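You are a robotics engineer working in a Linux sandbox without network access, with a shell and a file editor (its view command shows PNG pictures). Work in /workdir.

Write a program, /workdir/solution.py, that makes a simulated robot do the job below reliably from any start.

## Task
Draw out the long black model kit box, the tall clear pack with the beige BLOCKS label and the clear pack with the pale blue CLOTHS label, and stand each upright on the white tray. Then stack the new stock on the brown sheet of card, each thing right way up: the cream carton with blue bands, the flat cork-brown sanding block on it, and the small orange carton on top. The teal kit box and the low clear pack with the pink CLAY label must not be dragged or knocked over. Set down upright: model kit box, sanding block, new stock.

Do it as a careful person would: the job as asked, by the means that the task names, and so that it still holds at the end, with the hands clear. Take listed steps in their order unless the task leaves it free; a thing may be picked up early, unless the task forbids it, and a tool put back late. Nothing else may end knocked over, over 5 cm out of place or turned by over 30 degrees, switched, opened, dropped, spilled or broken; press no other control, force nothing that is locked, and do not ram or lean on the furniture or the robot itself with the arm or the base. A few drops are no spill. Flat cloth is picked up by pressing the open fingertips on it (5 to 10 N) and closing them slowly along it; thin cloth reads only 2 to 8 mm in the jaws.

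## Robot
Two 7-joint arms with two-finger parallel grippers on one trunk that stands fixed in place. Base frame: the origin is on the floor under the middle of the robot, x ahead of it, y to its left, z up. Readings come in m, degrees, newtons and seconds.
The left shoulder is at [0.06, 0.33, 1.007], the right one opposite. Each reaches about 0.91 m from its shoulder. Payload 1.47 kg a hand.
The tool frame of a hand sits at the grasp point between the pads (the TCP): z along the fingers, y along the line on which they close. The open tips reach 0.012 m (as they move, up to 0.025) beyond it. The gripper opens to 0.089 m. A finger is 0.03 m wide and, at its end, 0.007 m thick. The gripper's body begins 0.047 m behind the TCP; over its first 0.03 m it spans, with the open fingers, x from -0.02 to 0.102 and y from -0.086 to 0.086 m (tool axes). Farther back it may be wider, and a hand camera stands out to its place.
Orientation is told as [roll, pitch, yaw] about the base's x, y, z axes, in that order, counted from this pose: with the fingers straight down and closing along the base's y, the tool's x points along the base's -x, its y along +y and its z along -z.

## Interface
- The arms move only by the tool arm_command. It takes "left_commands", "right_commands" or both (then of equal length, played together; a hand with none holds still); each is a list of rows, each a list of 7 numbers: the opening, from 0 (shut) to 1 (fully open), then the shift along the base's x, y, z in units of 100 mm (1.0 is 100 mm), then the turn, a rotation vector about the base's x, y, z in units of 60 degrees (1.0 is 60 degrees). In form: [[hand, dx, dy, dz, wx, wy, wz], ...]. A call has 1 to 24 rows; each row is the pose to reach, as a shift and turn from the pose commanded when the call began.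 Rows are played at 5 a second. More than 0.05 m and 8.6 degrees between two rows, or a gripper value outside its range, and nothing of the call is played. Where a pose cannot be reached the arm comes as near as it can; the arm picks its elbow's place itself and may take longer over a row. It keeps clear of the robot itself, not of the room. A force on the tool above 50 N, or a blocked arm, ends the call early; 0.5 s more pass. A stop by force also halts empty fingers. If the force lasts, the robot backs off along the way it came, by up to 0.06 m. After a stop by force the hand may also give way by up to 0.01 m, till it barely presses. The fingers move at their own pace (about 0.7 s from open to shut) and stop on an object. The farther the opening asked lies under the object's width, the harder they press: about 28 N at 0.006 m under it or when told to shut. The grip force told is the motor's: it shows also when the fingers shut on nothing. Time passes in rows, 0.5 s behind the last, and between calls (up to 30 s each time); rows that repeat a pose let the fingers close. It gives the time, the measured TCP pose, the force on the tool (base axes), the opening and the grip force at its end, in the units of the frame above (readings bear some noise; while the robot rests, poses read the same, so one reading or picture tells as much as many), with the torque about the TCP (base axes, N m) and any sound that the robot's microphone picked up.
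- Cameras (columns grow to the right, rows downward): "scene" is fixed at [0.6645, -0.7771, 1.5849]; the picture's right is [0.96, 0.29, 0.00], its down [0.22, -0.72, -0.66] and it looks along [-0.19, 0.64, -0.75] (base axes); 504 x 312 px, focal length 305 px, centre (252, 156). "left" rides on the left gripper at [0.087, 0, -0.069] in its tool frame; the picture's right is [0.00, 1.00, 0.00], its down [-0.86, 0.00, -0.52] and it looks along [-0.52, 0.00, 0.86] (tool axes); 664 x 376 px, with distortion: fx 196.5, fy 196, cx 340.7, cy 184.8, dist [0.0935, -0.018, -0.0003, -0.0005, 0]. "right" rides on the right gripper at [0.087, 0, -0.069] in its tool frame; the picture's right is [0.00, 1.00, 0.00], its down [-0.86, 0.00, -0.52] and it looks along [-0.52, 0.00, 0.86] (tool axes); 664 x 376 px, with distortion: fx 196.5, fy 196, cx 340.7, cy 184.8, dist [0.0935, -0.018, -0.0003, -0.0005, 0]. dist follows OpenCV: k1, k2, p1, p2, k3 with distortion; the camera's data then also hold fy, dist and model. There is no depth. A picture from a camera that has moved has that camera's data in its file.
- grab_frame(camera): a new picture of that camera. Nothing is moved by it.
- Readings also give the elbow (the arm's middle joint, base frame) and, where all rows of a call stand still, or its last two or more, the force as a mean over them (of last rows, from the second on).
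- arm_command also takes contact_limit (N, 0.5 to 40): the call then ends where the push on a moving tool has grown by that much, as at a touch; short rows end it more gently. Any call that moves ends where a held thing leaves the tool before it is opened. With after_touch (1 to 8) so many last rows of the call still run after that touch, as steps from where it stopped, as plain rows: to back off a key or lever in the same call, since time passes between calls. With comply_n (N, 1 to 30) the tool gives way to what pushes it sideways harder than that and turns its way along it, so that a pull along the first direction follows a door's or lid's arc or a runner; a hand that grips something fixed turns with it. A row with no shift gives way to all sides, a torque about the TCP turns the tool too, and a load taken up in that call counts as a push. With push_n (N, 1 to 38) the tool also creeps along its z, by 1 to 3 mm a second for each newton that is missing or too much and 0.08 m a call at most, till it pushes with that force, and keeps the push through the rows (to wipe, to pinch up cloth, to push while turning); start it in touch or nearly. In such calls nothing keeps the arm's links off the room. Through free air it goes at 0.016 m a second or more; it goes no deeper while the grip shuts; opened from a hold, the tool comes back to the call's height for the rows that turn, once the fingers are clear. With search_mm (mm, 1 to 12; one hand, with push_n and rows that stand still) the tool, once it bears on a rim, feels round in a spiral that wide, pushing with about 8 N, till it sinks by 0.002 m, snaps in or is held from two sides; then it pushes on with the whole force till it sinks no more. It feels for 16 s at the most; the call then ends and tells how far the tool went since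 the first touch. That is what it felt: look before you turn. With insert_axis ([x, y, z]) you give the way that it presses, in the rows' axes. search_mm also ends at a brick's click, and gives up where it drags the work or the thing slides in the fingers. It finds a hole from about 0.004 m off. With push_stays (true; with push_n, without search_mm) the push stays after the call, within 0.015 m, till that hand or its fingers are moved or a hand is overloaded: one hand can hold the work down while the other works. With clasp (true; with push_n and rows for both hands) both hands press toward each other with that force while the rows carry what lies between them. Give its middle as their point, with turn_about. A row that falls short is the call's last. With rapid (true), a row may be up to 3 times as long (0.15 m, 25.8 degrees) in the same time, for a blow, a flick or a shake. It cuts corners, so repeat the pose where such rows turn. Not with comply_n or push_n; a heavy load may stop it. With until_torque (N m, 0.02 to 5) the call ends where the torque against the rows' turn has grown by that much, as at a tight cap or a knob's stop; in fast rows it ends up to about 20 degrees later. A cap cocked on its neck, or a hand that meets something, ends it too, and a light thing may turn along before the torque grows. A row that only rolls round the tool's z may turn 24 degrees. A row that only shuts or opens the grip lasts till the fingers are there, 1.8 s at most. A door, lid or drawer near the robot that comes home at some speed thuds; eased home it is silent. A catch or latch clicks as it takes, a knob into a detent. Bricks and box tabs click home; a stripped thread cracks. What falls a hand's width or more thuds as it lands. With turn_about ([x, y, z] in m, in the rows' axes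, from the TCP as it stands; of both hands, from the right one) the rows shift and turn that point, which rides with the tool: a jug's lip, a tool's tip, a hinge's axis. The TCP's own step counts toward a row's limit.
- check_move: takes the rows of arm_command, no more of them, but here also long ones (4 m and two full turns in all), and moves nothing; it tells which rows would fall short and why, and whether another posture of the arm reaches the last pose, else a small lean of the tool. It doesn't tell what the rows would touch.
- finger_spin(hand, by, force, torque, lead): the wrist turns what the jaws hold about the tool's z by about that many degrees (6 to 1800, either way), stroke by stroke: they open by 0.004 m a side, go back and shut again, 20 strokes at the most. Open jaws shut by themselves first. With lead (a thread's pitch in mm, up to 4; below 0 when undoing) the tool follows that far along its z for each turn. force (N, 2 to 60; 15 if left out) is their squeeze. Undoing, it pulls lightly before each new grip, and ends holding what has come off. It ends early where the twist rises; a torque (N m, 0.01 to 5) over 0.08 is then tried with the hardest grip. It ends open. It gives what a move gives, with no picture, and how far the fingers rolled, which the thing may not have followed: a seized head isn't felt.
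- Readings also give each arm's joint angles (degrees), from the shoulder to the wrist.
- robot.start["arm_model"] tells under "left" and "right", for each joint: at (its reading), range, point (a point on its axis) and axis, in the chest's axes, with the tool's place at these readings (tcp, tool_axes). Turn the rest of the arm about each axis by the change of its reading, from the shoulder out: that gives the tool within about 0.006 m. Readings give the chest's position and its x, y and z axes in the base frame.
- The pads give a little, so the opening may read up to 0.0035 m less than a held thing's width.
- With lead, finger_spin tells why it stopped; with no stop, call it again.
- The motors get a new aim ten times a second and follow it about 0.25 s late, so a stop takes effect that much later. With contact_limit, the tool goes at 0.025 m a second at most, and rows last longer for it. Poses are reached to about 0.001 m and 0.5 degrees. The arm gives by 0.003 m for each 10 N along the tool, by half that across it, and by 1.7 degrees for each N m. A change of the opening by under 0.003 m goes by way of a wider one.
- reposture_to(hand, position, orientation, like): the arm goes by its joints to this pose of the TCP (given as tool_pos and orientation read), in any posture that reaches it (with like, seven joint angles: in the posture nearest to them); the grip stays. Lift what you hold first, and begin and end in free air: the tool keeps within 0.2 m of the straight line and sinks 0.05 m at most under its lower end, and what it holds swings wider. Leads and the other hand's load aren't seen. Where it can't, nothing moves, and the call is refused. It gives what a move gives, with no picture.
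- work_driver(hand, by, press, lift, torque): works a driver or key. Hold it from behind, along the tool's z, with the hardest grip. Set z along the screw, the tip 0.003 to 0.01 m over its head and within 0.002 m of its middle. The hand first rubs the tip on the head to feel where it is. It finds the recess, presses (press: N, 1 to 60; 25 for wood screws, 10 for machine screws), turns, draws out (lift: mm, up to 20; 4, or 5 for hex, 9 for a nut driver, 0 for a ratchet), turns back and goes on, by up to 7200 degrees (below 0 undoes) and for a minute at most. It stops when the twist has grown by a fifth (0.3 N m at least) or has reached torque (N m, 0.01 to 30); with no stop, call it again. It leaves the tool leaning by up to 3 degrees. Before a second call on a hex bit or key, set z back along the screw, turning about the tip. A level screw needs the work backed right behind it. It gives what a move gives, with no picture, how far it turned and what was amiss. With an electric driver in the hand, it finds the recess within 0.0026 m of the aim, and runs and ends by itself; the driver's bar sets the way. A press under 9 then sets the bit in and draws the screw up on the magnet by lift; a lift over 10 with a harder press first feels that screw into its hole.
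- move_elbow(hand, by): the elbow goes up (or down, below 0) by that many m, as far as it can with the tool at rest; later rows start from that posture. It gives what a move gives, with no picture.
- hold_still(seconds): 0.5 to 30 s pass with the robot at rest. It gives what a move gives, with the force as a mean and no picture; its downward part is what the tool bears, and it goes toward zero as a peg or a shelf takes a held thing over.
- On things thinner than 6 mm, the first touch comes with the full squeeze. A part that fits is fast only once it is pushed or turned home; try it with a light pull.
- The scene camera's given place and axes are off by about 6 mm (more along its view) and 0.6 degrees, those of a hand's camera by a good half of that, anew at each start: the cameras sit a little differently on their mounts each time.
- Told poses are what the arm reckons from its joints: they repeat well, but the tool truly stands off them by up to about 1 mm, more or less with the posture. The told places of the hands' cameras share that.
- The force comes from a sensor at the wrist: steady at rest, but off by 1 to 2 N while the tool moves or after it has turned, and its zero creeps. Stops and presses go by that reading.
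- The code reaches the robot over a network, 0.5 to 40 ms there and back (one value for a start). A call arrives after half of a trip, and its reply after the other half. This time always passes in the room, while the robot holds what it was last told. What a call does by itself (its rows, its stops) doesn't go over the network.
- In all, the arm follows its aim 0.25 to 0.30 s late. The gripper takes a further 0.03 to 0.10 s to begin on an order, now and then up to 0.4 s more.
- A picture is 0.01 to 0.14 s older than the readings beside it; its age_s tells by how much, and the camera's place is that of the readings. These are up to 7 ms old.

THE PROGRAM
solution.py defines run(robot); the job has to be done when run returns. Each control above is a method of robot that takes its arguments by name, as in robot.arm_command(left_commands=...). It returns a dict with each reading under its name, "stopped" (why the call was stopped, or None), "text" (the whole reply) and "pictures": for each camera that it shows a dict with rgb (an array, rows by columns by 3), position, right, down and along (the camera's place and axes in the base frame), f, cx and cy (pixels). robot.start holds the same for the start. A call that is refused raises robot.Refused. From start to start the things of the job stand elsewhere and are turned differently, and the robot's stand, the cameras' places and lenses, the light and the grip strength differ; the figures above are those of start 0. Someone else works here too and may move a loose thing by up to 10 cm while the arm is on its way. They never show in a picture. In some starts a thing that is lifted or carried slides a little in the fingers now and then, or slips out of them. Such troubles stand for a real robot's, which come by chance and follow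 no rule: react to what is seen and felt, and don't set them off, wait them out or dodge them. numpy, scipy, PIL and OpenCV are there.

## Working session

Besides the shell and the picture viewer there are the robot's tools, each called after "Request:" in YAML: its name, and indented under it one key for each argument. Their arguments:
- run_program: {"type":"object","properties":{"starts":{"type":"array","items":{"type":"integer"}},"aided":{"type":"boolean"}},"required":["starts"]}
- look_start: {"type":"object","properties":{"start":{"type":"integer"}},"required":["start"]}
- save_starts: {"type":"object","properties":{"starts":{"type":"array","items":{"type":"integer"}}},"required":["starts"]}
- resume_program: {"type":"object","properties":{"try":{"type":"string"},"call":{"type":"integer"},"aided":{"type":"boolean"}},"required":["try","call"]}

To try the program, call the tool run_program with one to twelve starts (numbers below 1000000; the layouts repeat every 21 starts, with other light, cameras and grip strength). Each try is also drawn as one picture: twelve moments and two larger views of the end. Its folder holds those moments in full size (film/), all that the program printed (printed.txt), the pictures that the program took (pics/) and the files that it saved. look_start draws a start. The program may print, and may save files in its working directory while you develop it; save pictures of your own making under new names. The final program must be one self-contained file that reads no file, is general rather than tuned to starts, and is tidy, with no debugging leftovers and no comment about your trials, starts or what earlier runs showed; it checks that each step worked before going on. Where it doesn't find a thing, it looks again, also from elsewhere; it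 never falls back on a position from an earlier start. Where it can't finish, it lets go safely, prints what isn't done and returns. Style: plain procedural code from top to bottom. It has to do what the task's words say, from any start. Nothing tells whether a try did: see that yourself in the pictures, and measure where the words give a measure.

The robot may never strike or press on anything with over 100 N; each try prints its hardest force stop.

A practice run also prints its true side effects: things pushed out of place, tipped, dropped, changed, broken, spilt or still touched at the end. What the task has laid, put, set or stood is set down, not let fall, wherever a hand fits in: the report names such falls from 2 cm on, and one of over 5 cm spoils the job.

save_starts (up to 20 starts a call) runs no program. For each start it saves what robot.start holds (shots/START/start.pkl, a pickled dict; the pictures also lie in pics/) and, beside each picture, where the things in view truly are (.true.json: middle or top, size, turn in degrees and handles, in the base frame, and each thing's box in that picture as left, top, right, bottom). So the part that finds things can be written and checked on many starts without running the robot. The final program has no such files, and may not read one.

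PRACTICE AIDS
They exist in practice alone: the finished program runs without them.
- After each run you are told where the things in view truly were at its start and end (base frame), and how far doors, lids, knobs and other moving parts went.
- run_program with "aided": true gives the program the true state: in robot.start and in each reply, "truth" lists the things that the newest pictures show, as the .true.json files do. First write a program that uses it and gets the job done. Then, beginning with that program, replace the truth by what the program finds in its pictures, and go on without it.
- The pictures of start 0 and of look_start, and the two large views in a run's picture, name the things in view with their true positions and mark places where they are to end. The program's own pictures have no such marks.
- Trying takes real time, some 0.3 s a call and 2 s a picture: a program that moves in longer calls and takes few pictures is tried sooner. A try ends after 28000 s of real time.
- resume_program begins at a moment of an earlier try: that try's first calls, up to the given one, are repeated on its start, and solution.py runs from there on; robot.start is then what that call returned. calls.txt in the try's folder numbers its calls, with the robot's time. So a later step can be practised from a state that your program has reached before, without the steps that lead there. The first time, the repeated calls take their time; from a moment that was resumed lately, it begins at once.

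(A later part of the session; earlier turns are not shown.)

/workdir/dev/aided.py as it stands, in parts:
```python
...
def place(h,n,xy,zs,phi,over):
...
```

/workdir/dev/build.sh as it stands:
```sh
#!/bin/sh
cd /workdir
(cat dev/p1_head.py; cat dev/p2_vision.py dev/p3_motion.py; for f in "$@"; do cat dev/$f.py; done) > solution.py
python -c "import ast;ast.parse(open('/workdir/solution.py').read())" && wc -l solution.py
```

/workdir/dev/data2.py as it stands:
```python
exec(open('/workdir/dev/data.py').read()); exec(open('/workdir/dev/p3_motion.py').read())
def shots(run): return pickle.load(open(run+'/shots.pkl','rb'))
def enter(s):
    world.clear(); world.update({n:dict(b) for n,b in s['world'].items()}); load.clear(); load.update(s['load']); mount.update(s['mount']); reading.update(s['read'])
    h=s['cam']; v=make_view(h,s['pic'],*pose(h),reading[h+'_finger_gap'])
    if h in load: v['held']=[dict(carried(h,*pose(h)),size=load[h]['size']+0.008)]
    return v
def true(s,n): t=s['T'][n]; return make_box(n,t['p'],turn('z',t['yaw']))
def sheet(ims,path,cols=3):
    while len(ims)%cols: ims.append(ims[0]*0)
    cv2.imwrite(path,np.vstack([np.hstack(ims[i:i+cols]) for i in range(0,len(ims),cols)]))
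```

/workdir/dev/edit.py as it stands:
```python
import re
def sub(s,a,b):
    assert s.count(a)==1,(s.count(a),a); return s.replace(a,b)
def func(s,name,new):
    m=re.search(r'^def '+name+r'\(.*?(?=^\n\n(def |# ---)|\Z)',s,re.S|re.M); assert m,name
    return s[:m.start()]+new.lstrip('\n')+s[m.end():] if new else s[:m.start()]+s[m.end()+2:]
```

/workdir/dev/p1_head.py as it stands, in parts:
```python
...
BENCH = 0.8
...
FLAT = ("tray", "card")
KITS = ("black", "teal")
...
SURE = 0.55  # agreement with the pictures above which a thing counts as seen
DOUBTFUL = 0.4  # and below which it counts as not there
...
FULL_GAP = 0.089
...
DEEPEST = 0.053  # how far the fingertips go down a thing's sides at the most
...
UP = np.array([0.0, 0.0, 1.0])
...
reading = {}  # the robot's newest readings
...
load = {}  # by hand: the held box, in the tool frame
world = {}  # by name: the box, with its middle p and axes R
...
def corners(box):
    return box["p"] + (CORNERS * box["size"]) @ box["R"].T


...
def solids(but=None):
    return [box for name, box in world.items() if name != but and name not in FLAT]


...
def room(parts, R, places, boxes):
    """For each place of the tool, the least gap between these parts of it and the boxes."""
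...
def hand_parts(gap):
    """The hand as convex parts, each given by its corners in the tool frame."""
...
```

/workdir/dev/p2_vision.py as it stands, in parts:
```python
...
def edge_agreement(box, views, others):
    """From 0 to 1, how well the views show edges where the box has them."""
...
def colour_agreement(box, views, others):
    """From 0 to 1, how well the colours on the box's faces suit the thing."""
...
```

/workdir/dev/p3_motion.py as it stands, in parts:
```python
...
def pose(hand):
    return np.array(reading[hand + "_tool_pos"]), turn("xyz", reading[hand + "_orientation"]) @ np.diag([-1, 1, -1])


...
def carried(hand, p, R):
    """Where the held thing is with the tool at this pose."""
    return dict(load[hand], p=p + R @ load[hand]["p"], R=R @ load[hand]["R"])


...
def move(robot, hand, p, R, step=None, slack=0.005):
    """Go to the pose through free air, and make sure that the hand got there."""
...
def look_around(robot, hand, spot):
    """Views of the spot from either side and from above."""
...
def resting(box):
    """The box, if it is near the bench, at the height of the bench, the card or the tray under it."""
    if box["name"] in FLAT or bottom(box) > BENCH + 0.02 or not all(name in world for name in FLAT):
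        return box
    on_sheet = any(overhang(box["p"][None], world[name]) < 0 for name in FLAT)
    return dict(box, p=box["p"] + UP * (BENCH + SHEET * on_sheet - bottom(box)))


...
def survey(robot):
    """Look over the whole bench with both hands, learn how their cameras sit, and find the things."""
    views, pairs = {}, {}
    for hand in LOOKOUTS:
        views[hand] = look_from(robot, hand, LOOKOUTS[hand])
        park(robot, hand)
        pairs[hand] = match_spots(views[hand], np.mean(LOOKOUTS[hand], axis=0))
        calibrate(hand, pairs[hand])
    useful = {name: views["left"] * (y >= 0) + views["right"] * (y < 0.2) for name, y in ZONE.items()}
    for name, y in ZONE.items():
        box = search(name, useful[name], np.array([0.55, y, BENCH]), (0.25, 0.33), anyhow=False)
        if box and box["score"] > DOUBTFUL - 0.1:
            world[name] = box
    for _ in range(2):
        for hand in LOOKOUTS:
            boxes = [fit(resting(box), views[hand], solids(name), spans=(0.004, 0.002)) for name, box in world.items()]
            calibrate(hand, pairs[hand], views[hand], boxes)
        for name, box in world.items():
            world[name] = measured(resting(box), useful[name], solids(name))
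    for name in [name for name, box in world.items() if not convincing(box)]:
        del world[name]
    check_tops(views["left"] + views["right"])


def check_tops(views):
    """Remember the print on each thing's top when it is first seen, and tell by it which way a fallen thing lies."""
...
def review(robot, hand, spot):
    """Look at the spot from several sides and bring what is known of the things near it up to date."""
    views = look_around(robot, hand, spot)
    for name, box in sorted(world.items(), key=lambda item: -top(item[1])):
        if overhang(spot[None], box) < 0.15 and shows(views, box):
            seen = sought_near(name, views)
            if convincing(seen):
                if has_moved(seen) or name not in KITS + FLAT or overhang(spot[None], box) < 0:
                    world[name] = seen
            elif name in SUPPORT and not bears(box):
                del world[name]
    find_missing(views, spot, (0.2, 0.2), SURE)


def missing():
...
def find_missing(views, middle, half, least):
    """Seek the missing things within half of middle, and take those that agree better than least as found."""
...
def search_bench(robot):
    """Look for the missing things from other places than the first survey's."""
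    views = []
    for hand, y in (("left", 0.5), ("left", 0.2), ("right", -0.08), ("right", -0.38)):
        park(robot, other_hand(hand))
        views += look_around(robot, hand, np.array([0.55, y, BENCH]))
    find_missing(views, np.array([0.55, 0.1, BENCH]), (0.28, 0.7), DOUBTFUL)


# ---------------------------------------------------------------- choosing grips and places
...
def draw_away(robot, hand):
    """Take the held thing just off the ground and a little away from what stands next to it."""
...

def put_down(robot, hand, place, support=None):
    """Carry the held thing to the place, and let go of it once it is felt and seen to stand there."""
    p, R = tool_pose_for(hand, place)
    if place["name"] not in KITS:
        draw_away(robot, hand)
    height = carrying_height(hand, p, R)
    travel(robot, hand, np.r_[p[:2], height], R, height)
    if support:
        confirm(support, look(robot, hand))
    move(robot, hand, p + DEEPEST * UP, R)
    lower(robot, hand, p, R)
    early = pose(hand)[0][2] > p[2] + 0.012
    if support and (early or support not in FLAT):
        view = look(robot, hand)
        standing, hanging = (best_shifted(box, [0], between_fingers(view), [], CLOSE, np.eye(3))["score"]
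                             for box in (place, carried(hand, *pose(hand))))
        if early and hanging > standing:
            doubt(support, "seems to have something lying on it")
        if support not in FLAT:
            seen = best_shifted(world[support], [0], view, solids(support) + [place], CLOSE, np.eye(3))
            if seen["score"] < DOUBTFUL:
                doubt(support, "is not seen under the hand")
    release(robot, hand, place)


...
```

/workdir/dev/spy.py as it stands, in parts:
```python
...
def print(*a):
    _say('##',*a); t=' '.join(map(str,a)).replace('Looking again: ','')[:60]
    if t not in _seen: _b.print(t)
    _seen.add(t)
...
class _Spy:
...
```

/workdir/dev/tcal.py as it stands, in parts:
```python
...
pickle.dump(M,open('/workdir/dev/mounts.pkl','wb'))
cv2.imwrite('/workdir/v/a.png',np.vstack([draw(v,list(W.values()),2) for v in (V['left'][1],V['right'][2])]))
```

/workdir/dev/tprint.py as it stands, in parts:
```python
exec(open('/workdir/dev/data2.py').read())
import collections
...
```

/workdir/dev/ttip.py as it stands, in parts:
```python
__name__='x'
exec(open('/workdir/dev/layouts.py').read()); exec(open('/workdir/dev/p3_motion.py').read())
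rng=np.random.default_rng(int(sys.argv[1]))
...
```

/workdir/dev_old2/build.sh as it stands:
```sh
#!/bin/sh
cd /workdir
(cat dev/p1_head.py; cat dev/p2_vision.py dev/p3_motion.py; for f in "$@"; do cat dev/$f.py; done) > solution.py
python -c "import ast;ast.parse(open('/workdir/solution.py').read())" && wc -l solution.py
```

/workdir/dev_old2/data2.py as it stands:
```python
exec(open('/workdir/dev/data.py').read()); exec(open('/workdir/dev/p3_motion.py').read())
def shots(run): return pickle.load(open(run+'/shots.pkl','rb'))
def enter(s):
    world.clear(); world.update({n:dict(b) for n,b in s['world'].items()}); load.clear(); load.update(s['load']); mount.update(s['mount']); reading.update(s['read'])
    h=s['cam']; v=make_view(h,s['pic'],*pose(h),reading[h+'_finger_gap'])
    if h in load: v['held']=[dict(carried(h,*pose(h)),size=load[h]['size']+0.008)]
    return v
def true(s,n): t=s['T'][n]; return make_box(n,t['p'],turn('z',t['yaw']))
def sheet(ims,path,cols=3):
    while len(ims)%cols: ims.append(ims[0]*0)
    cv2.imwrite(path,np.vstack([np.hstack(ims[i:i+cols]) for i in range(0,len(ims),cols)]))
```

Request:
run_program:
  starts: [227,218,124,125,127,129,130,131]
  aided: true

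```text
start 227: the program ran to its end; ended at 335 s after 176 calls; force stops 0; side effects: none; picture: runs/017_start227/film.png
truly, at the start (base frame, m): model kit box middle [0.52, 0.022, 0.892], turned -90.0 degrees; drying tray middle [0.56, -0.311, 0.806], turned 0.0 degrees; sanding block pack middle [0.505, -0.046, 0.859], turned -90.0 degrees; cloth pack middle [0.515, -0.106, 0.844], turned -90.0 degrees; putty box middle [0.532, 0.257, 0.838], turned 85.0 degrees; cardboard sheet middle [0.55, 0.0, 0.802], turned 0.0 degrees; sanding block middle [0.638, 0.23, 0.815], turned -67.0 degrees; sanding sponge pack middle [0.472, 0.523, 0.822], turned -59.0 degrees; model kit box middle [0.58, 0.105, 0.894], turned -90.0 degrees; clay pack middle [0.52, -0.165, 0.823], turned 0.0 degrees
truly, at the end (base frame, m): model kit box middle [0.559, -0.375, 0.892], turned -90.0 degrees; drying tray middle [0.56, -0.311, 0.806], turned 0.0 degrees; sanding block pack middle [0.63, -0.242, 0.859], turned -90.0 degrees; cloth pack middle [0.489, -0.24, 0.844], turned -90.0 degrees; putty box middle [0.515, -0.04, 0.842], turned 180.0 degrees; cardboard sheet middle [0.55, 0.0, 0.802], turned 0.0 degrees; sanding block middle [0.516, -0.04, 0.895], turned 179.0 degrees; sanding sponge pack middle [0.514, -0.039, 0.932], turned -90.0 degrees; model kit box middle [0.58, 0.105, 0.894], turned -90.0 degrees; clay pack middle [0.52, -0.166, 0.823], turned 0.0 degrees; support raft middle [0.45, -0.55, 0.812], turned -90.0 degrees; printed hull middle [0.55, -0.6, 0.815], turned -90.0 degrees
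truly, parts that move: curing chamber door turns from 0 (shut) to 115 (open) degrees: 0 at the start, 0 to 0 on the way, 0 at the end
the cream carton is not where it was
the orange carton slipped out of the fingers
The job is done.
EV cream~55mm@grasp cream cream~6mm@review thud@143 orange^0/0 | calls 176 real 666

start 218: the program ran to its end; ended at 186 s after 73 calls; force stops 0; side effects: kit tender is still touched; picture: runs/017_start218/film.png
truly, at the start (base frame, m): model kit box middle [0.47, -0.028, 0.892], turned -90.0 degrees; drying tray middle [0.51, -0.361, 0.806], turned 0.0 degrees; sanding block pack middle [0.455, -0.096, 0.859], turned -90.0 degrees; cloth pack middle [0.465, -0.156, 0.844], turned -90.0 degrees; putty box middle [0.377, 0.21, 0.838], turned -95.0 degrees; cardboard sheet middle [0.5, -0.05, 0.802], turned 0.0 degrees; sanding block middle [0.554, 0.189, 0.815], turned -10.0 degrees; sanding sponge pack middle [0.432, 0.406, 0.822], turned 25.0 degrees; model kit box middle [0.53, 0.055, 0.894], turned -90.0 degrees; clay pack middle [0.47, -0.215, 0.823], turned 0.0 degrees; printed turret middle [0.72, 0.24, 0.817], turned -70.0 degrees; printed cockpit middle [0.72, 0.16, 0.814], turned -70.0 degrees; steel parts tray middle [0.72, 0.2, 0.81], turned -88.0 degrees; turret print middle [0.74, -0.018, 0.921], turned -90.0 degrees; printed cockpit middle [0.67, 0.42, 0.812], turned -90.0 degrees; cockpit print middle [0.74, -0.08, 0.918], turned -90.0 degrees
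truly, at the end (base frame, m): model kit box middle [0.264, -0.026, 0.853], turned -90.0 degrees; drying tray middle [0.51, -0.361, 0.806], turned 0.0 degrees; sanding block pack middle [0.455, -0.096, 0.859], turned -90.0 degrees; cloth pack middle [0.465, -0.156, 0.844], turned -90.0 degrees; putty box middle [0.377, 0.21, 0.838], turned -95.0 degrees; cardboard sheet middle [0.5, -0.05, 0.802], turned 0.0 degrees; sanding block middle [0.554, 0.189, 0.815], turned -10.0 degrees; sanding sponge pack middle [0.432, 0.406, 0.822], turned 25.0 degrees; model kit box middle [0.53, 0.055, 0.894], turned -90.0 degrees; clay pack middle [0.47, -0.215, 0.823], turned 0.0 degrees; support raft middle [0.4, -0.6, 0.812], turned -90.0 degrees; printed hull middle [0.5, -0.65, 0.815], turned -90.0 degrees; printed cockpit middle [0.67, 0.42, 0.812], turned -90.0 degrees; printed collar middle [0.67, 0.51, 0.813], turned -50.0 degrees
truly, parts that move: curing chamber door turns from 0 (shut) to 115 (open) degrees: 0 at the start, 0 to 0 on the way, 0 at the end
the black kit box slipped out of the fingers
Not found: the black kit box
Not done: the black kit box on the tray; the BLOCKS pack on 
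EV | calls 73 real 470

start 124: the program ran to its end; ended at 293 s after 152 calls; force stops 0; side effects: none; picture: runs/017_start124/film.png
truly, at the start (base frame, m): model kit box middle [0.47, 0.072, 0.892], turned -90.0 degrees; drying tray middle [0.51, -0.261, 0.806], turned 0.0 degrees; sanding block pack middle [0.592, -0.049, 0.859], turned -90.0 degrees; cloth pack middle [0.465, -0.056, 0.844], turned -90.0 degrees; putty box middle [0.481, 0.531, 0.838], turned -173.0 degrees; cardboard sheet middle [0.5, 0.05, 0.802], turned 0.0 degrees; sanding block middle [0.516, 0.332, 0.815], turned 150.0 degrees; sanding sponge pack middle [0.39, 0.283, 0.822], turned 7.0 degrees; model kit box middle [0.53, 0.155, 0.894], turned -90.0 degrees; clay pack middle [0.47, -0.118, 0.823], turned 0.0 degrees; printed cockpit middle [0.67, 0.52, 0.812], turned -90.0 degrees; printed turret middle [0.72, 0.34, 0.817], turned -70.0 degrees; steel parts tray middle [0.72, 0.3, 0.81], turned -88.0 degrees; printed collar middle [0.67, 0.61, 0.813], turned -50.0 degrees; printed cockpit middle [0.72, 0.26, 0.814], turned -70.0 degrees; support raft middle [0.76, 0.45, 0.808], turned -25.0 degrees
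truly, at the end (base frame, m): model kit box middle [0.509, -0.326, 0.892], turned -90.0 degrees; drying tray middle [0.51, -0.261, 0.806], turned 0.0 degrees; sanding block pack middle [0.58, -0.191, 0.859], turned -90.0 degrees; cloth pack middle [0.441, -0.191, 0.844], turned -90.0 degrees; putty box middle [0.465, 0.011, 0.842], turned 180.0 degrees; cardboard sheet middle [0.5, 0.05, 0.802], turned 0.0 degrees; sanding block middle [0.463, 0.011, 0.895], turned 179.0 degrees; sanding sponge pack middle [0.466, 0.011, 0.932], turned -90.0 degrees; model kit box middle [0.53, 0.155, 0.894], turned -90.0 degrees; clay pack middle [0.47, -0.118, 0.823], turned 0.0 degrees; support raft middle [0.4, -0.5, 0.812], turned -90.0 degrees; printed hull middle [0.5, -0.55, 0.815], turned -90.0 degrees; masking tape middle [0.64, -0.525, 0.809], turned -90.0 degrees; printed cockpit middle [0.67, 0.52, 0.812], turned -90.0 degrees
truly, parts that move: curing chamber door turns from 0 (shut) to 115 (open) degrees: 0 at the start, 0 to 0 on the way, 0 at the end
The job is done.
EV slide:cream:6 slide:orange:7 | calls 152 real 582

start 125: the program ran to its end; ended at 300 s after 162 calls; force stops 0; side effects: none; picture: runs/017_start125/film.png
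truly, at the start (base frame, m): model kit box middle [0.52, -0.028, 0.892], turned -90.0 degrees; drying tray middle [0.56, -0.361, 0.806], turned 0.0 degrees; sanding block pack middle [0.505, -0.096, 0.859], turned -90.0 degrees; cloth pack middle [0.515, -0.156, 0.844], turned -90.0 degrees; putty box middle [0.613, 0.342, 0.838], turned 34.0 degrees; cardboard sheet middle [0.55, -0.05, 0.802], turned 0.0 degrees; sanding block middle [0.61, 0.19, 0.815], turned -131.0 degrees; sanding sponge pack middle [0.562, 0.524, 0.822], turned -10.0 degrees; model kit box middle [0.58, 0.055, 0.894], turned -90.0 degrees; clay pack middle [0.52, -0.215, 0.823], turned 0.0 degrees; cockpit print middle [0.79, -0.08, 0.918], turned -90.0 degrees; turret print middle [0.79, -0.018, 0.921], turned -90.0 degrees; loaded build plate middle [0.79, -0.05, 0.856], turned -90.0 degrees
truly, at the end (base frame, m): model kit box middle [0.559, -0.422, 0.892], turned -90.0 degrees; drying tray middle [0.56, -0.361, 0.806], turned 0.0 degrees; sanding block pack middle [0.63, -0.286, 0.859], turned -90.0 degrees; cloth pack middle [0.491, -0.287, 0.844], turned -90.0 degrees; putty box middle [0.514, -0.087, 0.842], turned 0.0 degrees; cardboard sheet middle [0.55, -0.05, 0.802], turned 0.0 degrees; sanding block middle [0.515, -0.088, 0.895], turned 180.0 degrees; sanding sponge pack middle [0.513, -0.088, 0.932], turned -89.0 degrees; model kit box middle [0.58, 0.055, 0.894], turned -90.0 degrees; clay pack middle [0.52, -0.215, 0.823], turned 0.0 degrees; support raft middle [0.45, -0.6, 0.812], turned -90.0 degrees; printed hull middle [0.55, -0.65, 0.815], turned -90.0 degrees
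truly, parts that move: curing chamber door turns from 0 (shut) to 115 (open) degrees: 0 at the start, 0 to 0 on the way, 0 at the end
the cream carton is not where it was
The job is done.
EV slide:cloths:6 slide:cloths:7 cream~55mm@grasp cream | calls 162 real 607

start 127: the program ran to its end; ended at 290 s after 149 calls; force stops 0; side effects: none; picture: runs/017_start127/film.png
truly, at the start (base frame, m): model kit box middle [0.52, 0.022, 0.892], turned -90.0 degrees; drying tray middle [0.56, -0.311, 0.806], turned 0.0 degrees; sanding block pack middle [0.484, -0.08, 0.859], turned 71.0 degrees; cloth pack middle [0.612, -0.083, 0.844], turned 0.0 degrees; putty box middle [0.545, 0.29, 0.838], turned -89.0 degrees; cardboard sheet middle [0.55, 0.0, 0.802], turned 0.0 degrees; sanding block middle [0.643, 0.267, 0.815], turned -88.0 degrees; sanding sponge pack middle [0.506, 0.495, 0.822], turned 168.0 degrees; model kit box middle [0.58, 0.105, 0.894], turned -90.0 degrees; clay pack middle [0.52, -0.166, 0.823], turned 0.0 degrees
truly, at the end (base frame, m): model kit box middle [0.558, -0.374, 0.892], turned -90.0 degrees; drying tray middle [0.56, -0.311, 0.806], turned 0.0 degrees; sanding block pack middle [0.63, -0.24, 0.859], turned 90.0 degrees; cloth pack middle [0.488, -0.262, 0.844], turned 0.0 degrees; putty box middle [0.514, -0.04, 0.842], turned 0.0 degrees; cardboard sheet middle [0.55, 0.0, 0.802], turned 0.0 degrees; sanding block middle [0.513, -0.04, 0.895], turned 0.0 degrees; sanding sponge pack middle [0.514, -0.041, 0.932], turned 90.0 degrees; model kit box middle [0.58, 0.105, 0.894], turned -90.0 degrees; clay pack middle [0.52, -0.166, 0.823], turned 0.0 degrees; support raft middle [0.45, -0.55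, 0.812], turned -90.0 degrees; printed hull middle [0.55, -0.6, 0.815], turned -90.0 degrees
truly, parts that move: curing chamber door turns from 0 (shut) to 115 (open) degrees: 0 at the start, 0 to 0 on the way, 0 at the end
The job is done.
EV | calls 149 real 596

start 129: the program ran to its end; ended at 325 s after 173 calls; force stops 0; side effects: none; picture: runs/017_start129/film.png
truly, at the start (base frame, m): model kit box middle [0.52, 0.022, 0.892], turned -90.0 degrees; drying tray middle [0.56, -0.311, 0.806], turned 0.0 degrees; sanding block pack middle [0.505, -0.046, 0.859], turned -90.0 degrees; cloth pack middle [0.515, -0.106, 0.844], turned -90.0 degrees; putty box middle [0.572, 0.265, 0.838], turned -22.0 degrees; cardboard sheet middle [0.55, 0.0, 0.802], turned 0.0 degrees; sanding block middle [0.627, 0.402, 0.815], turned 80.0 degrees; sanding sponge pack middle [0.441, 0.385, 0.822], turned 34.0 degrees; model kit box middle [0.58, 0.105, 0.894], turned -90.0 degrees; clay pack middle [0.52, -0.165, 0.823], turned 0.0 degrees
truly, at the end (base frame, m): model kit box middle [0.557, -0.375, 0.892], turned -90.0 degrees; drying tray middle [0.56, -0.311, 0.806], turned 0.0 degrees; sanding block pack middle [0.628, -0.243, 0.859], turned -90.0 degrees; cloth pack middle [0.489, -0.24, 0.844], turned -90.0 degrees; putty box middle [0.515, -0.039, 0.842], turned -1.0 degrees; cardboard sheet middle [0.55, 0.0, 0.802], turned 0.0 degrees; sanding block middle [0.514, -0.039, 0.895], turned -1.0 degrees; sanding sponge pack middle [0.515, -0.039, 0.932], turned 89.0 degrees; model kit box middle [0.58, 0.105, 0.894], turned -90.0 degrees; clay pack middle [0.52, -0.165, 0.823], turned 0.0 degrees; support raft middle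 [0.45, -0.55, 0.812], turned -90.0 degrees; printed hull middle [0.55, -0.6, 0.815], turned -90.0 degrees
truly, parts that move: curing chamber door turns from 0 (shut) to 115 (open) degrees: 0 at the start, 0 to 0 on the way, 0 at the end; kitchen scale tare button slides from 0 (shut) to 2 (open) mm: -0 at the start, -0 to -0 on the way, -0 at the end
the cream carton is not where it was
The job is done.
EV cream~63mm@grasp cream cream~13mm@review cream~18mm@slide_clear cream | calls 173 real 642

start 130: the program ran to its end; ended at 294 s after 150 calls; force stops 0; side effects: none; picture: runs/017_start130/film.png
truly, at the start (base frame, m): model kit box middle [0.47, 0.022, 0.892], turned -90.0 degrees; drying tray middle [0.51, -0.311, 0.806], turned 0.0 degrees; sanding block pack middle [0.455, -0.046, 0.859], turned -90.0 degrees; cloth pack middle [0.577, -0.08, 0.844], turned -84.0 degrees; putty box middle [0.54, 0.23, 0.838], turned 161.0 degrees; cardboard sheet middle [0.5, 0.0, 0.802], turned 0.0 degrees; sanding block middle [0.557, 0.406, 0.815], turned 49.0 degrees; sanding sponge pack middle [0.483, 0.572, 0.822], turned 176.0 degrees; model kit box middle [0.53, 0.105, 0.894], turned -90.0 degrees; clay pack middle [0.47, -0.164, 0.823], turned 1.0 degrees; cockpit print middle [0.74, -0.03, 0.918], turned -90.0 degrees; turret print middle [0.74, 0.032, 0.921], turned -90.0 degrees; loaded build plate middle [0.74, 0.0, 0.856], turned -90.0 degrees
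truly, at the end (base frame, m): model kit box middle [0.509, -0.372, 0.892], turned -90.0 degrees; drying tray middle [0.51, -0.311, 0.806], turned 0.0 degrees; sanding block pack middle [0.579, -0.238, 0.859], turned -90.0 degrees; cloth pack middle [0.44, -0.259, 0.844], turned 0.0 degrees; putty box middle [0.468, -0.038, 0.842], turned 180.0 degrees; cardboard sheet middle [0.5, 0.0, 0.802], turned 0.0 degrees; sanding block middle [0.468, -0.037, 0.895], turned 0.0 degrees; sanding sponge pack middle [0.465, -0.038, 0.932], turned 90.0 degrees; model kit box middle [0.53, 0.105, 0.894], turned -90.0 degrees; clay pack middle [0.47, -0.164, 0.823], turned 1.0 degrees; support raft middle [0.4, -0.55, 0.812], turned -90.0 degrees; printed hull middle [0.5, -0.6, 0.815], turned -90.0 degrees; printed cockpit middle [0.67, 0.47, 0.812], turned -90.0 degrees; masking tape middle [0.64, -0.575, 0.809], turned -90.0 degrees
truly, parts that move: curing chamber door turns from 0 (shut) to 115 (open) degrees: 0 at the start, 0 to 0 on the way, 0 at the end
The job is done.
EV | calls 150 real 599

start 131: the program ran to its end; ended at 282 s after 150 calls; force stops 0; side effects: none; picture: runs/017_start131/film.png
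truly, at the start (base frame, m): model kit box middle [0.47, -0.028, 0.892], turned -90.0 degrees; drying tray middle [0.51, -0.361, 0.806], turned 0.0 degrees; sanding block pack middle [0.455, -0.096, 0.859], turned -90.0 degrees; cloth pack middle [0.465, -0.156, 0.844], turned -90.0 degrees; putty box middle [0.463, 0.446, 0.838], turned 45.0 degrees; cardboard sheet middle [0.5, -0.05, 0.802], turned 0.0 degrees; sanding block middle [0.576, 0.336, 0.815], turned 1.0 degrees; sanding sponge pack middle [0.465, 0.218, 0.822], turned 11.0 degrees; model kit box middle [0.53, 0.055, 0.894], turned -90.0 degrees; clay pack middle [0.47, -0.215, 0.823], turned 0.0 degrees; printed turret middle [0.72, 0.24, 0.817], turned -70.0 degrees; steel parts tray middle [0.72, 0.2, 0.81], turned -88.0 degrees; printed cockpit middle [0.72, 0.16, 0.814], turned -70.0 degrees; cockpit print middle [0.74, -0.08, 0.918], turned -90.0 degrees; printed cockpit middle [0.67, 0.42, 0.812], turned -90.0 degrees; turret print middle [0.74, -0.018, 0.921], turned -90.0 degrees
truly, at the end (base frame, m): model kit box middle [0.509, -0.424, 0.892], turned -90.0 degrees; drying tray middle [0.51, -0.361, 0.806], turned 0.0 degrees; sanding block pack middle [0.58, -0.291, 0.859], turned -90.0 degrees; cloth pack middle [0.44, -0.29, 0.844], turned -90.0 degrees; putty box middle [0.464, -0.091, 0.842], turned 0.0 degrees; cardboard sheet middle [0.5, -0.05, 0.802], turned 0.0 degrees; sanding block middle [0.464, -0.091, 0.895], turned -1.0 degrees; sanding sponge pack middle [0.462, -0.091, 0.932], turned 89.0 degrees; model kit box middle [0.53, 0.055, 0.894], turned -90.0 degrees; clay pack middle [0.47, -0.215, 0.823], turned 0.0 degrees; support raft middle [0.4, -0.6, 0.812],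 turned -90.0 degrees; printed hull middle [0.5, -0.65, 0.815], turned -90.0 degrees; printed cockpit middle [0.67, 0.42, 0.812], turned -90.0 degrees; printed collar middle [0.67, 0.51, 0.813], turned -50.0 degrees
truly, parts that move: curing chamber door turns from 0 (shut) to 115 (open) degrees: 0 at the start, 0 to 0 on the way, 0 at the end; kitchen scale tare button slides from 0 (shut) to 2 (open) mm: -0 at the start, -0 to -0 on the way, -0 at the end
The job is done.
EV | calls 150 real 588
```

```bash
cd /workdir; awk '/^advance black/{c++} c>=1' runs/017_start218/log.txt | cut -c1-190 | head -62
```

```text
advance black
      G black ([-0.117, 0.0, 0.054], [0.0, 0.0, -1.0], 0.089, np.float64(0.076))
 grasp black
    19 68.8 r [0.3498, -0.0271, 1.06] [0.3, 0.0, 179.9] F [1.7, -2.8, -2.6] [0.42, 0.3, 0.03] g 0.0887 0.1 
    20 69.8 r [0.3511, -0.0278, 1.0345] [-0.1, 0.0, 179.8] F [1.5, -2.8, -2.2] [0.41, 0.28, 0.04] g 0.0887 0.1 
    21 shot 8 right
      V sought_near black black 0.79 [-2, 0, 0] 0.2
      V sought_near teal teal 0.96 [-2, 0, 1] 0.1
      V sought_near blocks blocks 0.48 [-2, -2, 0] 0.2
      V sought_near cloths cloths 0.5 [-2, -2, 0] 0.2
    22 72.3 r [0.3506, -0.0288, 1.0158] [-0.1, 0.0, 179.8] F [1.5, -2.7, -2.4] [0.41, 0.27, 0.04] g 0.0887 0.1 
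    23 76.7 r [0.3511, -0.0282, 0.9457] [-0.1, 0.0, 179.8] F [0.0, 0.0, 0.0] [-0.01, -0.01, 0.0] g 0.0887 0.1 
    24 77.7 r [0.3511, -0.0282, 0.9459] [-0.1, 0.0, 179.8] F [0.0, 0.2, 0.1] [0.0, -0.01, 0.0] g 0.0755 10.7 
    25 78.7 r [0.3511, -0.0282, 0.9461] [-0.1, 0.0, 179.9] F [-0.2, -0.2, -0.2] [0.05, -0.29, 0.0] g 0.0752 24.4 
 draw_out
    26 79.7 r [0.3503, -0.0286, 0.9482] [-0.1, -0.5, 179.9] F [-0.4, 0.1, -2.6] [0.01, 0.26, 0.02] g 0.0752 24.5 
    27 82.7 r [0.2644, -0.028, 0.9494] [0.2, 0.1, 179.7] F [0.1, -0.1, -3.3] [0.02, 0.41, 0.01] g 0.0752 25.2 
      T black [0.383, -0.028, 0.895] 0.0 0 inhand [119.0, -1.0, 55.0] est [116.0, 0.0, 54.0]
  lower
    28 84.0 r [0.2644, -0.0269, 0.9457] [0.2, 0.8, 179.5] F [-0.1, 0.2, -2.1] [0.04, 0.25, 0.0] g 0.0752 25.2 stopped in row 4 (right hand): the force on the tool changed by as much as 
      T black [0.384, -0.028, 0.892] 0.0 0 inhand [119.0, -0.0, 55.0] est [116.0, 0.0, 54.0]
  release
    29 85.0 r [0.2645, -0.027, 0.9457] [0.0, 0.3, -180.0] F [-0.1, 0.0, 0.0] [0.0, -0.02, 0.0] g 0.0887 0.0 
    30 87.0 r [0.2635, -0.0275, 1.0349] [0.0, 0.4, -180.0] F [-0.1, 0.1, -0.1] [-0.02, -0.02, 0.0] g 0.0887 0.0 
    31 shot 9 right
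      V sought_near black black 0.88 [-1, 0, 0] -0.2
advance black
      G black ([-0.033, -0.0, 0.054], [0.0, 0.0, -1.0], 0.089, np.float64(0.076))
 grasp black
    32 88.3 r [0.2637, -0.0273, 1.0598] [0.0, 0.4, -180.0] F [0.0, 0.1, -0.1] [-0.02, 0.0, 0.01] g 0.0887 0.0 
    33 89.7 r [0.3508, -0.0276, 1.0602] [-0.1, -0.3, 179.6] F [-0.2, -0.2, 0.0] [0.02, -0.03, 0.01] g 0.0887 0.1 
    34 90.7 r [0.3496, -0.0285, 1.0349] [0.1, 0.2, -179.9] F [-0.1, 0.1, 0.0] [-0.02, -0.02, 0.0] g 0.0887 0.0 
    35 shot 10 right
      V sought_near black black 0.72 [-2, 0, 0] -0.3
      V sought_near teal teal 0.94 [-1, -1, 1] -0.1
      V sought_near blocks blocks 0.47 [-2, -2, 0] 0.0
      V sought_near cloths cloths 0.5 [-2, -2, 0] 0.5
    36 93.0 r [0.3502, -0.0278, 1.0152] [-0.1, -0.2, 179.6] F [-0.2, 0.2, 0.0] [-0.03, -0.02, 0.0] g 0.0887 0.0 
    37 97.4 r [0.3504, -0.0272, 0.9466] [0.1, 0.3, 179.6] F [0.0, -0.3, -0.1] [0.05, 0.0, 0.0] g 0.0887 0.1 
    38 98.9 r [0.3506, -0.0277, 0.9468] [0.0, 0.3, -180.0] F [-0.2, -1.0, 2.6] [0.0, 0.02, 0.0] g 0.076 5.6 
    39 99.9 r [0.3505, -0.0275, 0.9471] [0.1, 0.2, 180.0] F [0.0, -0.8, 0.9] [0.0, 0.06, 0.0] g 0.0752 24.4 
      P [0.507, -0.424, 0.892] [1.0, 0.0, 0.0] load ([32.0, 0.0, 55.0], [0.0, 0.0, -1.0])
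 put_down tray
    40 102.0 r [0.35, -0.027, 1.0875] [-0.1, 0.7, -179.9] F [-0.1, -0.2, 1.7] [0.03, 0.0, -0.02] g 0.0 20.3 stopped in row 8 (right hand): the held thing left the tool; the commanded 
      T black [0.264, -0.026, 0.854] 0.0 34 inhand [-89.0, -1.0, 232.0] est [32.0, 0.0, 55.0]
## Looking again: the black kit box slipped out of the fingers
 review
    41 103.8 r [0.2137, 0.0746, 1.0673] [0.1, 17.6, -175.0] F [0.1, -0.5, -0.3] [0.06, 0.0, 0.03] g 0.0 20.0 
    42 shot 11 right
    43 105.6 r [0.3049, -0.0486, 1.0703] [-0.1, 18.3, -154.8] F [0.1, -0.1, -0.1] [0.01, 0.01, 0.01] g 0.0 19.8 
    44 shot 12 right
    45 107.3 r [0.341, -0.1965, 1.07] [0.1, 17.9, -135.4] F [0.1, 0.1, 0.0] [-0.03, 0.02, -0.01] g 0.0 19.9 
    46 shot 13 right
      V sought_near teal teal 0.58 [-1, 1, 1] 0.4
      V sought_near blocks blocks 0.48 [-1, -1, 0] -0.6
      V sought_near cloths cloths 0.39 [-1, 0, 0] -0.7
      V sought_near card card 0.34 [-2, -1, 0] -0.0
      V search black black 0.25 [-78, 86, -16] -2.7
      V search blocks blocks 0.45 [-1, -1, 0] -1.1
      V search cloths cloths 0.39 [-2, 0, 0] -0.6
      W review ('teal', [-3, -2, 1], -1.2) ('clay', [-4, -2, -3], -0.1) ('cream', [-2, -1, 0], 0.1) ('cork', [-1, -1, 0], -0.3) ('orange', [-1, -1, 1], 0.2) ('tray', [-3, 0, 1], 0.1) ('card'
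search_bench
```

View /workdir/runs/017_start218/film.png

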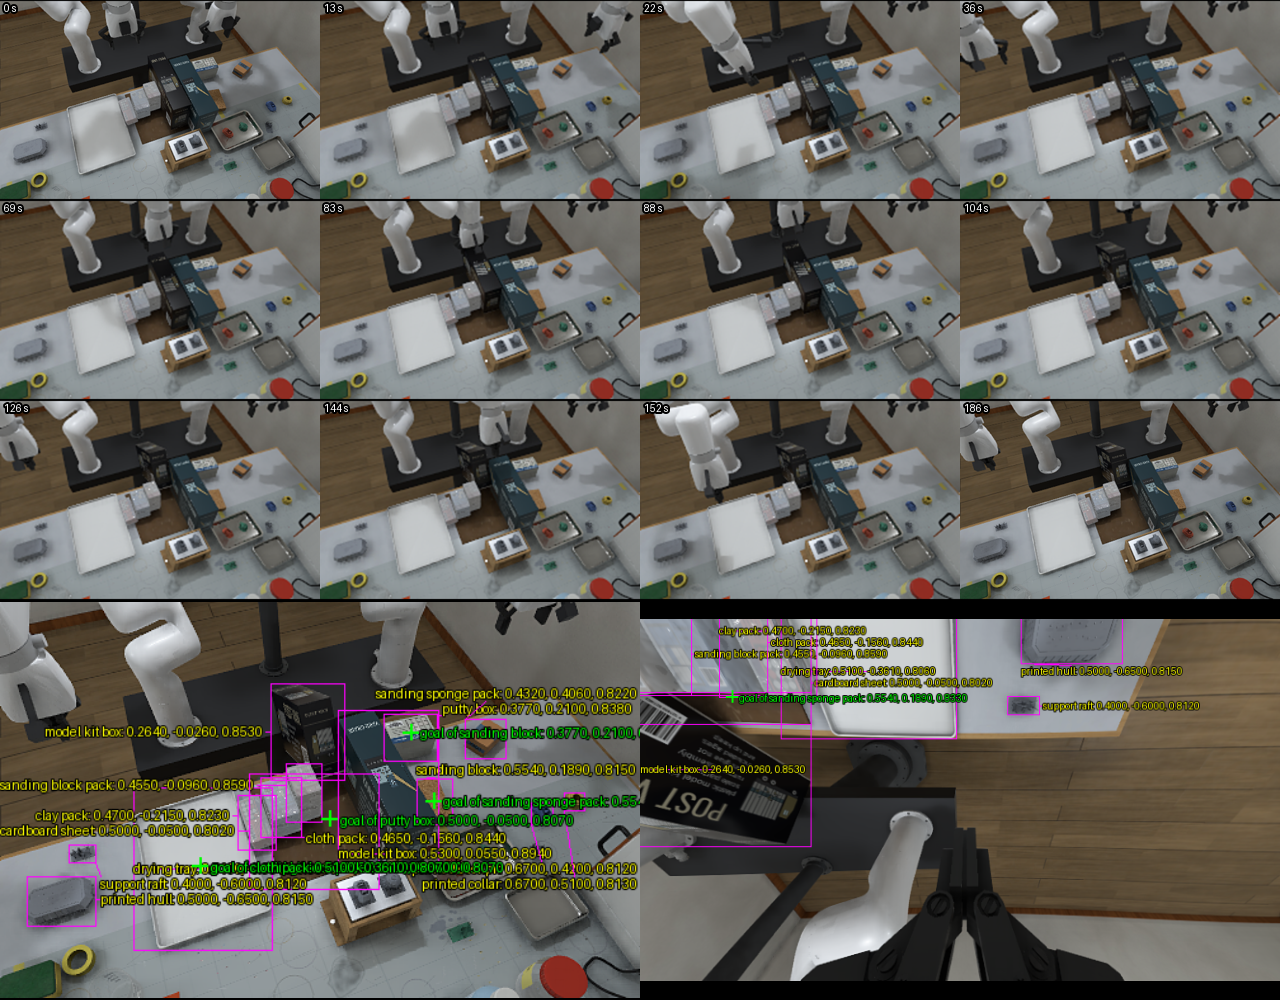

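```bash
cd /workdir; cat > /tmp/t.py <<'E'
exec(open('/workdir/dev/data2.py').read())
S=shots('runs/017_start218'); ims=[]
for i,s in enumerate(S):
    if s['cam']=='right':
        v=enter(s); print(i,(cv2.GaussianBlur(s['pic']['rgb'].astype(np.float32),(0,0),.7).mean((0,1))/v['rgb'].mean((0,1))).round(2),end=' ')
V=[enter(S[i]) for i in (11,12,13)]; print()
for n in('teal','blocks','cloths','card'):
    b=true(S[11],n); print(n,[(round(edge_agreement(b,[v],solids(n)),2),round(colour_agreement(b,[v],solids(n)),2)) for v in V])
sheet([np.clip(v['rgb'],0,255).astype(np.uint8)[...,::-1] for v in V]+[np.clip(enter(S[5])['rgb'],0,255).astype(np.uint8)[...,::-1]],'/workdir/v/a.png',2)
E
python /tmp/t.py | sed 's/np.float64//g'
```

```text
4 [0.98 1.01 1.02] 5 [0.97 1.01 1.03] 6 [0.97 1.01 1.03] 7 [0.98 1.01 1.02] 8 [1.   1.   0.99] 9 [1.01 1.01 0.98] 10 [1.   1.   0.99] 11 [1.   1.   0.99] 12 [0.98 1.   1.01] 13 [0.97 1.   1.02] 20 [0.98 1.   1.02] 21 [0.96 1.01 1.03] 22 [0.96 1.01 1.03] 23 [0.97 1.   1.03] 24 [0.96 1.   1.03] 25 [0.98 1.   1.02] 
teal [((0.86), (1.0)), ((0.55), (1.0)), ((0.01), (0.55))]
blocks [((0.09), (0.19)), ((0.61), (1.0)), ((0.85), (1.0))]
cloths [((0.26), (0.62)), ((0.62), (1.0)), ((0.83), (1.0))]
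card [((0.48), (0.18)), ((0.77), (0.86)), ((0.74), (0.86))]
```

View /workdir/v/a.png

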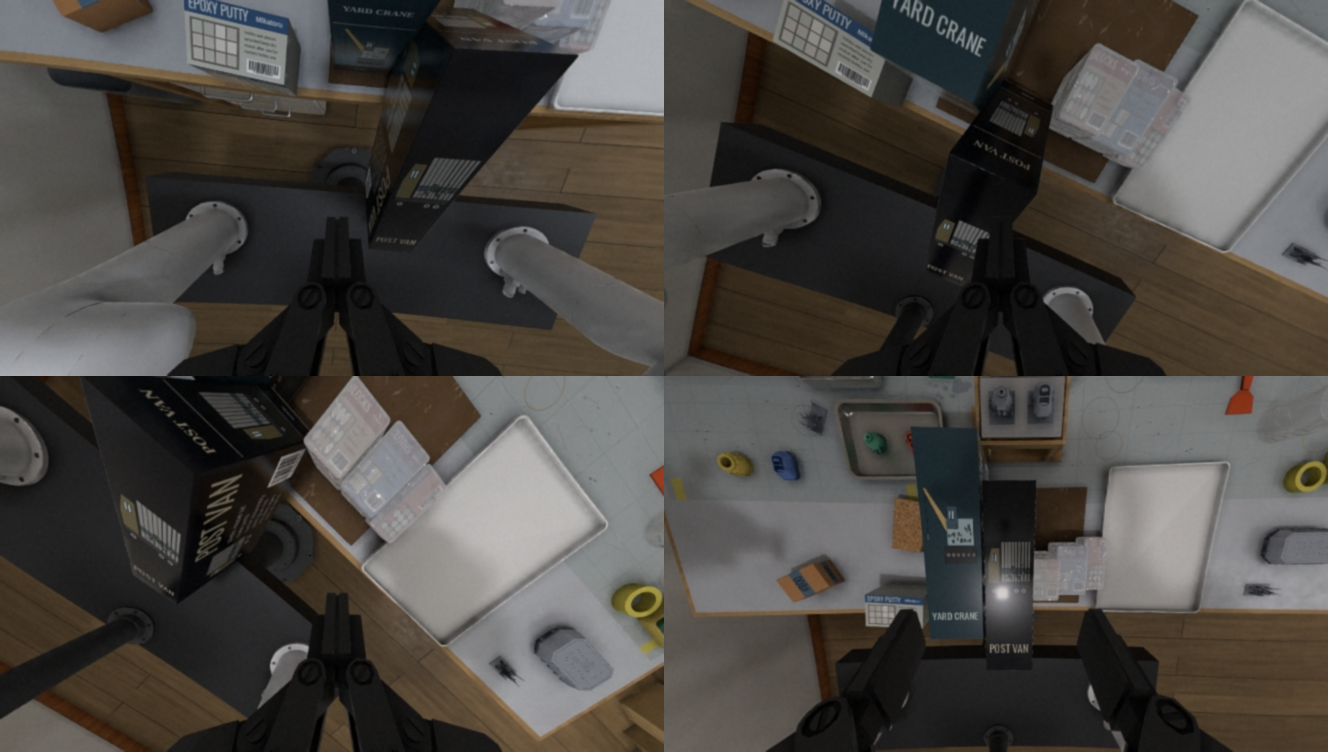

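```bash
cd /workdir; python - <<'E'
exec(open('dev/edit.py').read())
s=open('dev/p3_motion.py').read()
s=sub(s,'''def put_down(robot''','''def bring_over_card(robot, hand):
    """Lift the drawn out box till the fingers are above its neighbours, and take it along its length away
    from the edge of the bench, so that it is never held high over the floor."""
    p, R = pose(hand)
    p = p + (DEEPEST + 0.012) * UP
    box = carried(hand, p, R)
    way = box["R"][:, 0] * (1, 1, 0) * np.sign(box["R"][0, 0])
    places = np.linspace(p, p + way * max(world["card"]["p"][0] - 0.04 - box["p"][0], 0), 10)
    clear = room(hand_parts(reading[hand + "_finger_gap"]) + [corners(load[hand])], R, places, solids())
    free = np.minimum.accumulate(clear) > min(clear[0], 0.002) - 0.002
    move(robot, hand, p, R)
    move(robot, hand, places[free][-1], R)


def put_down(robot''')
s=sub(s,'''    if place["name"] not in KITS:
        draw_away(robot, hand)
''','''    if place["name"] in KITS:
        bring_over_card(robot, hand)
    else:
        draw_away(robot, hand)
''')
s=sub(s,'''    """Look at the spot from several sides and bring what is known of the things near it up to date."""
    views = look_around(robot, hand, spot)
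''','''    """Look at the spot from several sides and bring what is known of the things near it up to date.
    A missing thing is sought first, since it may hide the others."""
    views = look_around(robot, hand, np.array([max(spot[0], 0.45), spot[1], BENCH]))
    find_missing(views, spot, (0.2, 0.2), SURE + 0.15)
''')
s=sub(s,'''    find_missing(views, spot, (0.2, 0.2), SURE)
''','''    find_missing(views, spot, (0.2, 0.2), SURE)
    check_tops(views)
''')
s=sub(s,'''            world[name] = box
    check_tops(views)


def search_bench''','''            world[name] = box


def search_bench''')
s=sub(s,'''(0.28, 0.7), DOUBTFUL)
''','''(0.28, 0.7), DOUBTFUL)
    check_tops(views)
''')
open('dev/p3_motion.py','w').write(s)
E
grep -h -B3 "T clay" runs/01[0157]*/log.txt | cut -c1-150 | head -30; grep -h -A8 "^advance cloths" runs/017_start227/log.txt | cut -c1-160;  grep -h "W survey" runs/01[57]*/log.txt | grep -o "('cloths[^)]*) ('clay[^)]*)"
```

```text
    74 shot 20 right
      V best_shifted cloths 0.56 [-1, -3, 0] -0.5
    75 153.3 r [0.5148, -0.16, 0.8689] [0.2, 0.2, 180.0] F [0.1, 0.1, -0.2] [-0.03, -0.01, 0.02] g 0.06 10.6 
      T clay [0.52, -0.218, 0.823] 0.0 6
advance cloths
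      G cloths ([0.0, 0.0, 0.024], [0.0, 0.0, -1.0], np.float64(0.08), np.float64(0.06))
 grasp cloths
    66 144.3 r [0.6279, -0.2425, 1.0603] [-0.1, 0.1, -180.0] F [0.0, 0.0, -0.3] [0.0, -0.01, 0.0] g 0.0804 0.0 
    67 146.1 r [0.5144, -0.1069, 1.0595] [0.0, 0.1, -180.0] F [0.3, 0.0, 0.1] [0.0, 0.03, 0.01] g 0.0804 0.1 
    68 147.7 r [0.514, -0.106, 0.9389] [0.2, -0.3, -180.0] F [0.2, -0.3, 0.1] [0.04, 0.03, 0.01] g 0.0804 0.2 
    69 shot 17 right
      V sought_near cloths cloths 0.72 [-1, -1, 0] -1.2
      V sought_near clay clay 0.56 [-2, -4, -3] -2.7
('cloths', [2, 2, 0], -0.6) ('clay', [1, 2, -3], 0.5)
('cloths', [0, 0, 0], 0.2) ('clay', [0, -3, -3], -0.0)
('cloths', [-2, 1, 0], 0.5) ('clay', [-2, -2, -3], -0.2)
('cloths', [1, 2, 0], 0.1) ('clay', [0, 1, -3], 1.9)
('cloths', [1, 0, 0], -0.2) ('clay', [1, -3, -3], -0.1)
('cloths', [-2, 2, 0], -0.2) ('clay', [-2, -1, -3], 0.1)
('cloths', [2, 1, 0], -0.8) ('clay', [1, -1, -3], 0.8)
('cloths', [-1, 1, 0], -0.4) ('clay', [-2, -2, -3], 0.1)
('cloths', [2, 0, 0], 0.2) ('clay', [2, -3, -3], -0.2)
('cloths', [1, 0, 0], 0.5) ('clay', [0, -1, -3], 0.2)
('cloths', [2, 0, 0], 0.1) ('clay', [1, -3, -3], -0.1)
('cloths', [0, 0, 0], -0.0) ('clay', [0, -3, -3], -0.7)
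('cloths', [-1, 0, 0], -0.1) ('clay', [-1, -1, -3], 0.8)
('cloths', [-1, 3, 0], -0.0) ('clay', [-1, 0, -3], -0.1)
('cloths', [-1, 1, 0], -0.8) ('clay', [-2, 0, -3], 0.7)
('cloths', [0, -1, 0], -0.0) ('clay', [0, -4, -3], -0.4)
('cloths', [0, 2, 0], 0.8) ('clay', [0, 1, -3], -0.5)
('cloths', [-2, 0, 0], -0.1) ('clay', [-3, -3, -3], -0.5)
('cloths', [-2, 0, 0], -0.5) ('clay', [-4, -2, -3], -0.1)
('cloths', [-1, -1, 0], 0.1) ('clay', [-1, -3, -3], -0.1)
```

```bash
cd /workdir; python - <<'E'
exec(open('dev/edit.py').read())
s=open('dev/p3_motion.py').read()
s=sub(s,'world[name]) < 0 for name in FLAT)','world[name]) < 0.02 for name in FLAT)')
open('dev/p3_motion.py','w').write(s)
E
cat > dev/dropk.py <<'E'

_dropped=set(); _rng=np.random.default_rng()
_old=_Spy.__getattr__; _count={}; _when={n:int(_rng.integers(1,4)) if n=='black' else 2 for n in ['black',('blocks','cloths')[_rng.integers(2)],('cream','cork','orange')[_rng.integers(3)]]}
def _ga(s,m):
    f=_old(s,m)
    def g(**k):
        if m=='arm_command':
            h='left' if 'left_commands' in k else 'right'; rows=k[h+'_commands']
            if h in load and any(t.startswith('put_down') for t in _stack):
                n=load[h]['name']; _count[n]=_count.get(n,0)+1
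                if _count[n]==_when.get(n):
                    at=min(int(_rng.uniform(0.3,1)*len(rows)),len(rows)-1)
                    w=min(1,(reading[h+'_finger_gap']+0.008)/FULL_GAP)
                    k[h+'_commands']=[r if i<at else [w]+r[1:] for i,r in enumerate(rows[:at+5])]
                    r=f(**k); t=_T.get(n); _ev.append(f"DROP{_count[n]}:{n}:{t['p'].tolist()}:tilt{t['tilt']}"); return r
        return f(**k)
    return g
_Spy.__getattr__=_ga
E
dev/build.sh spy dropk
```

```text
1447 solution.py
```

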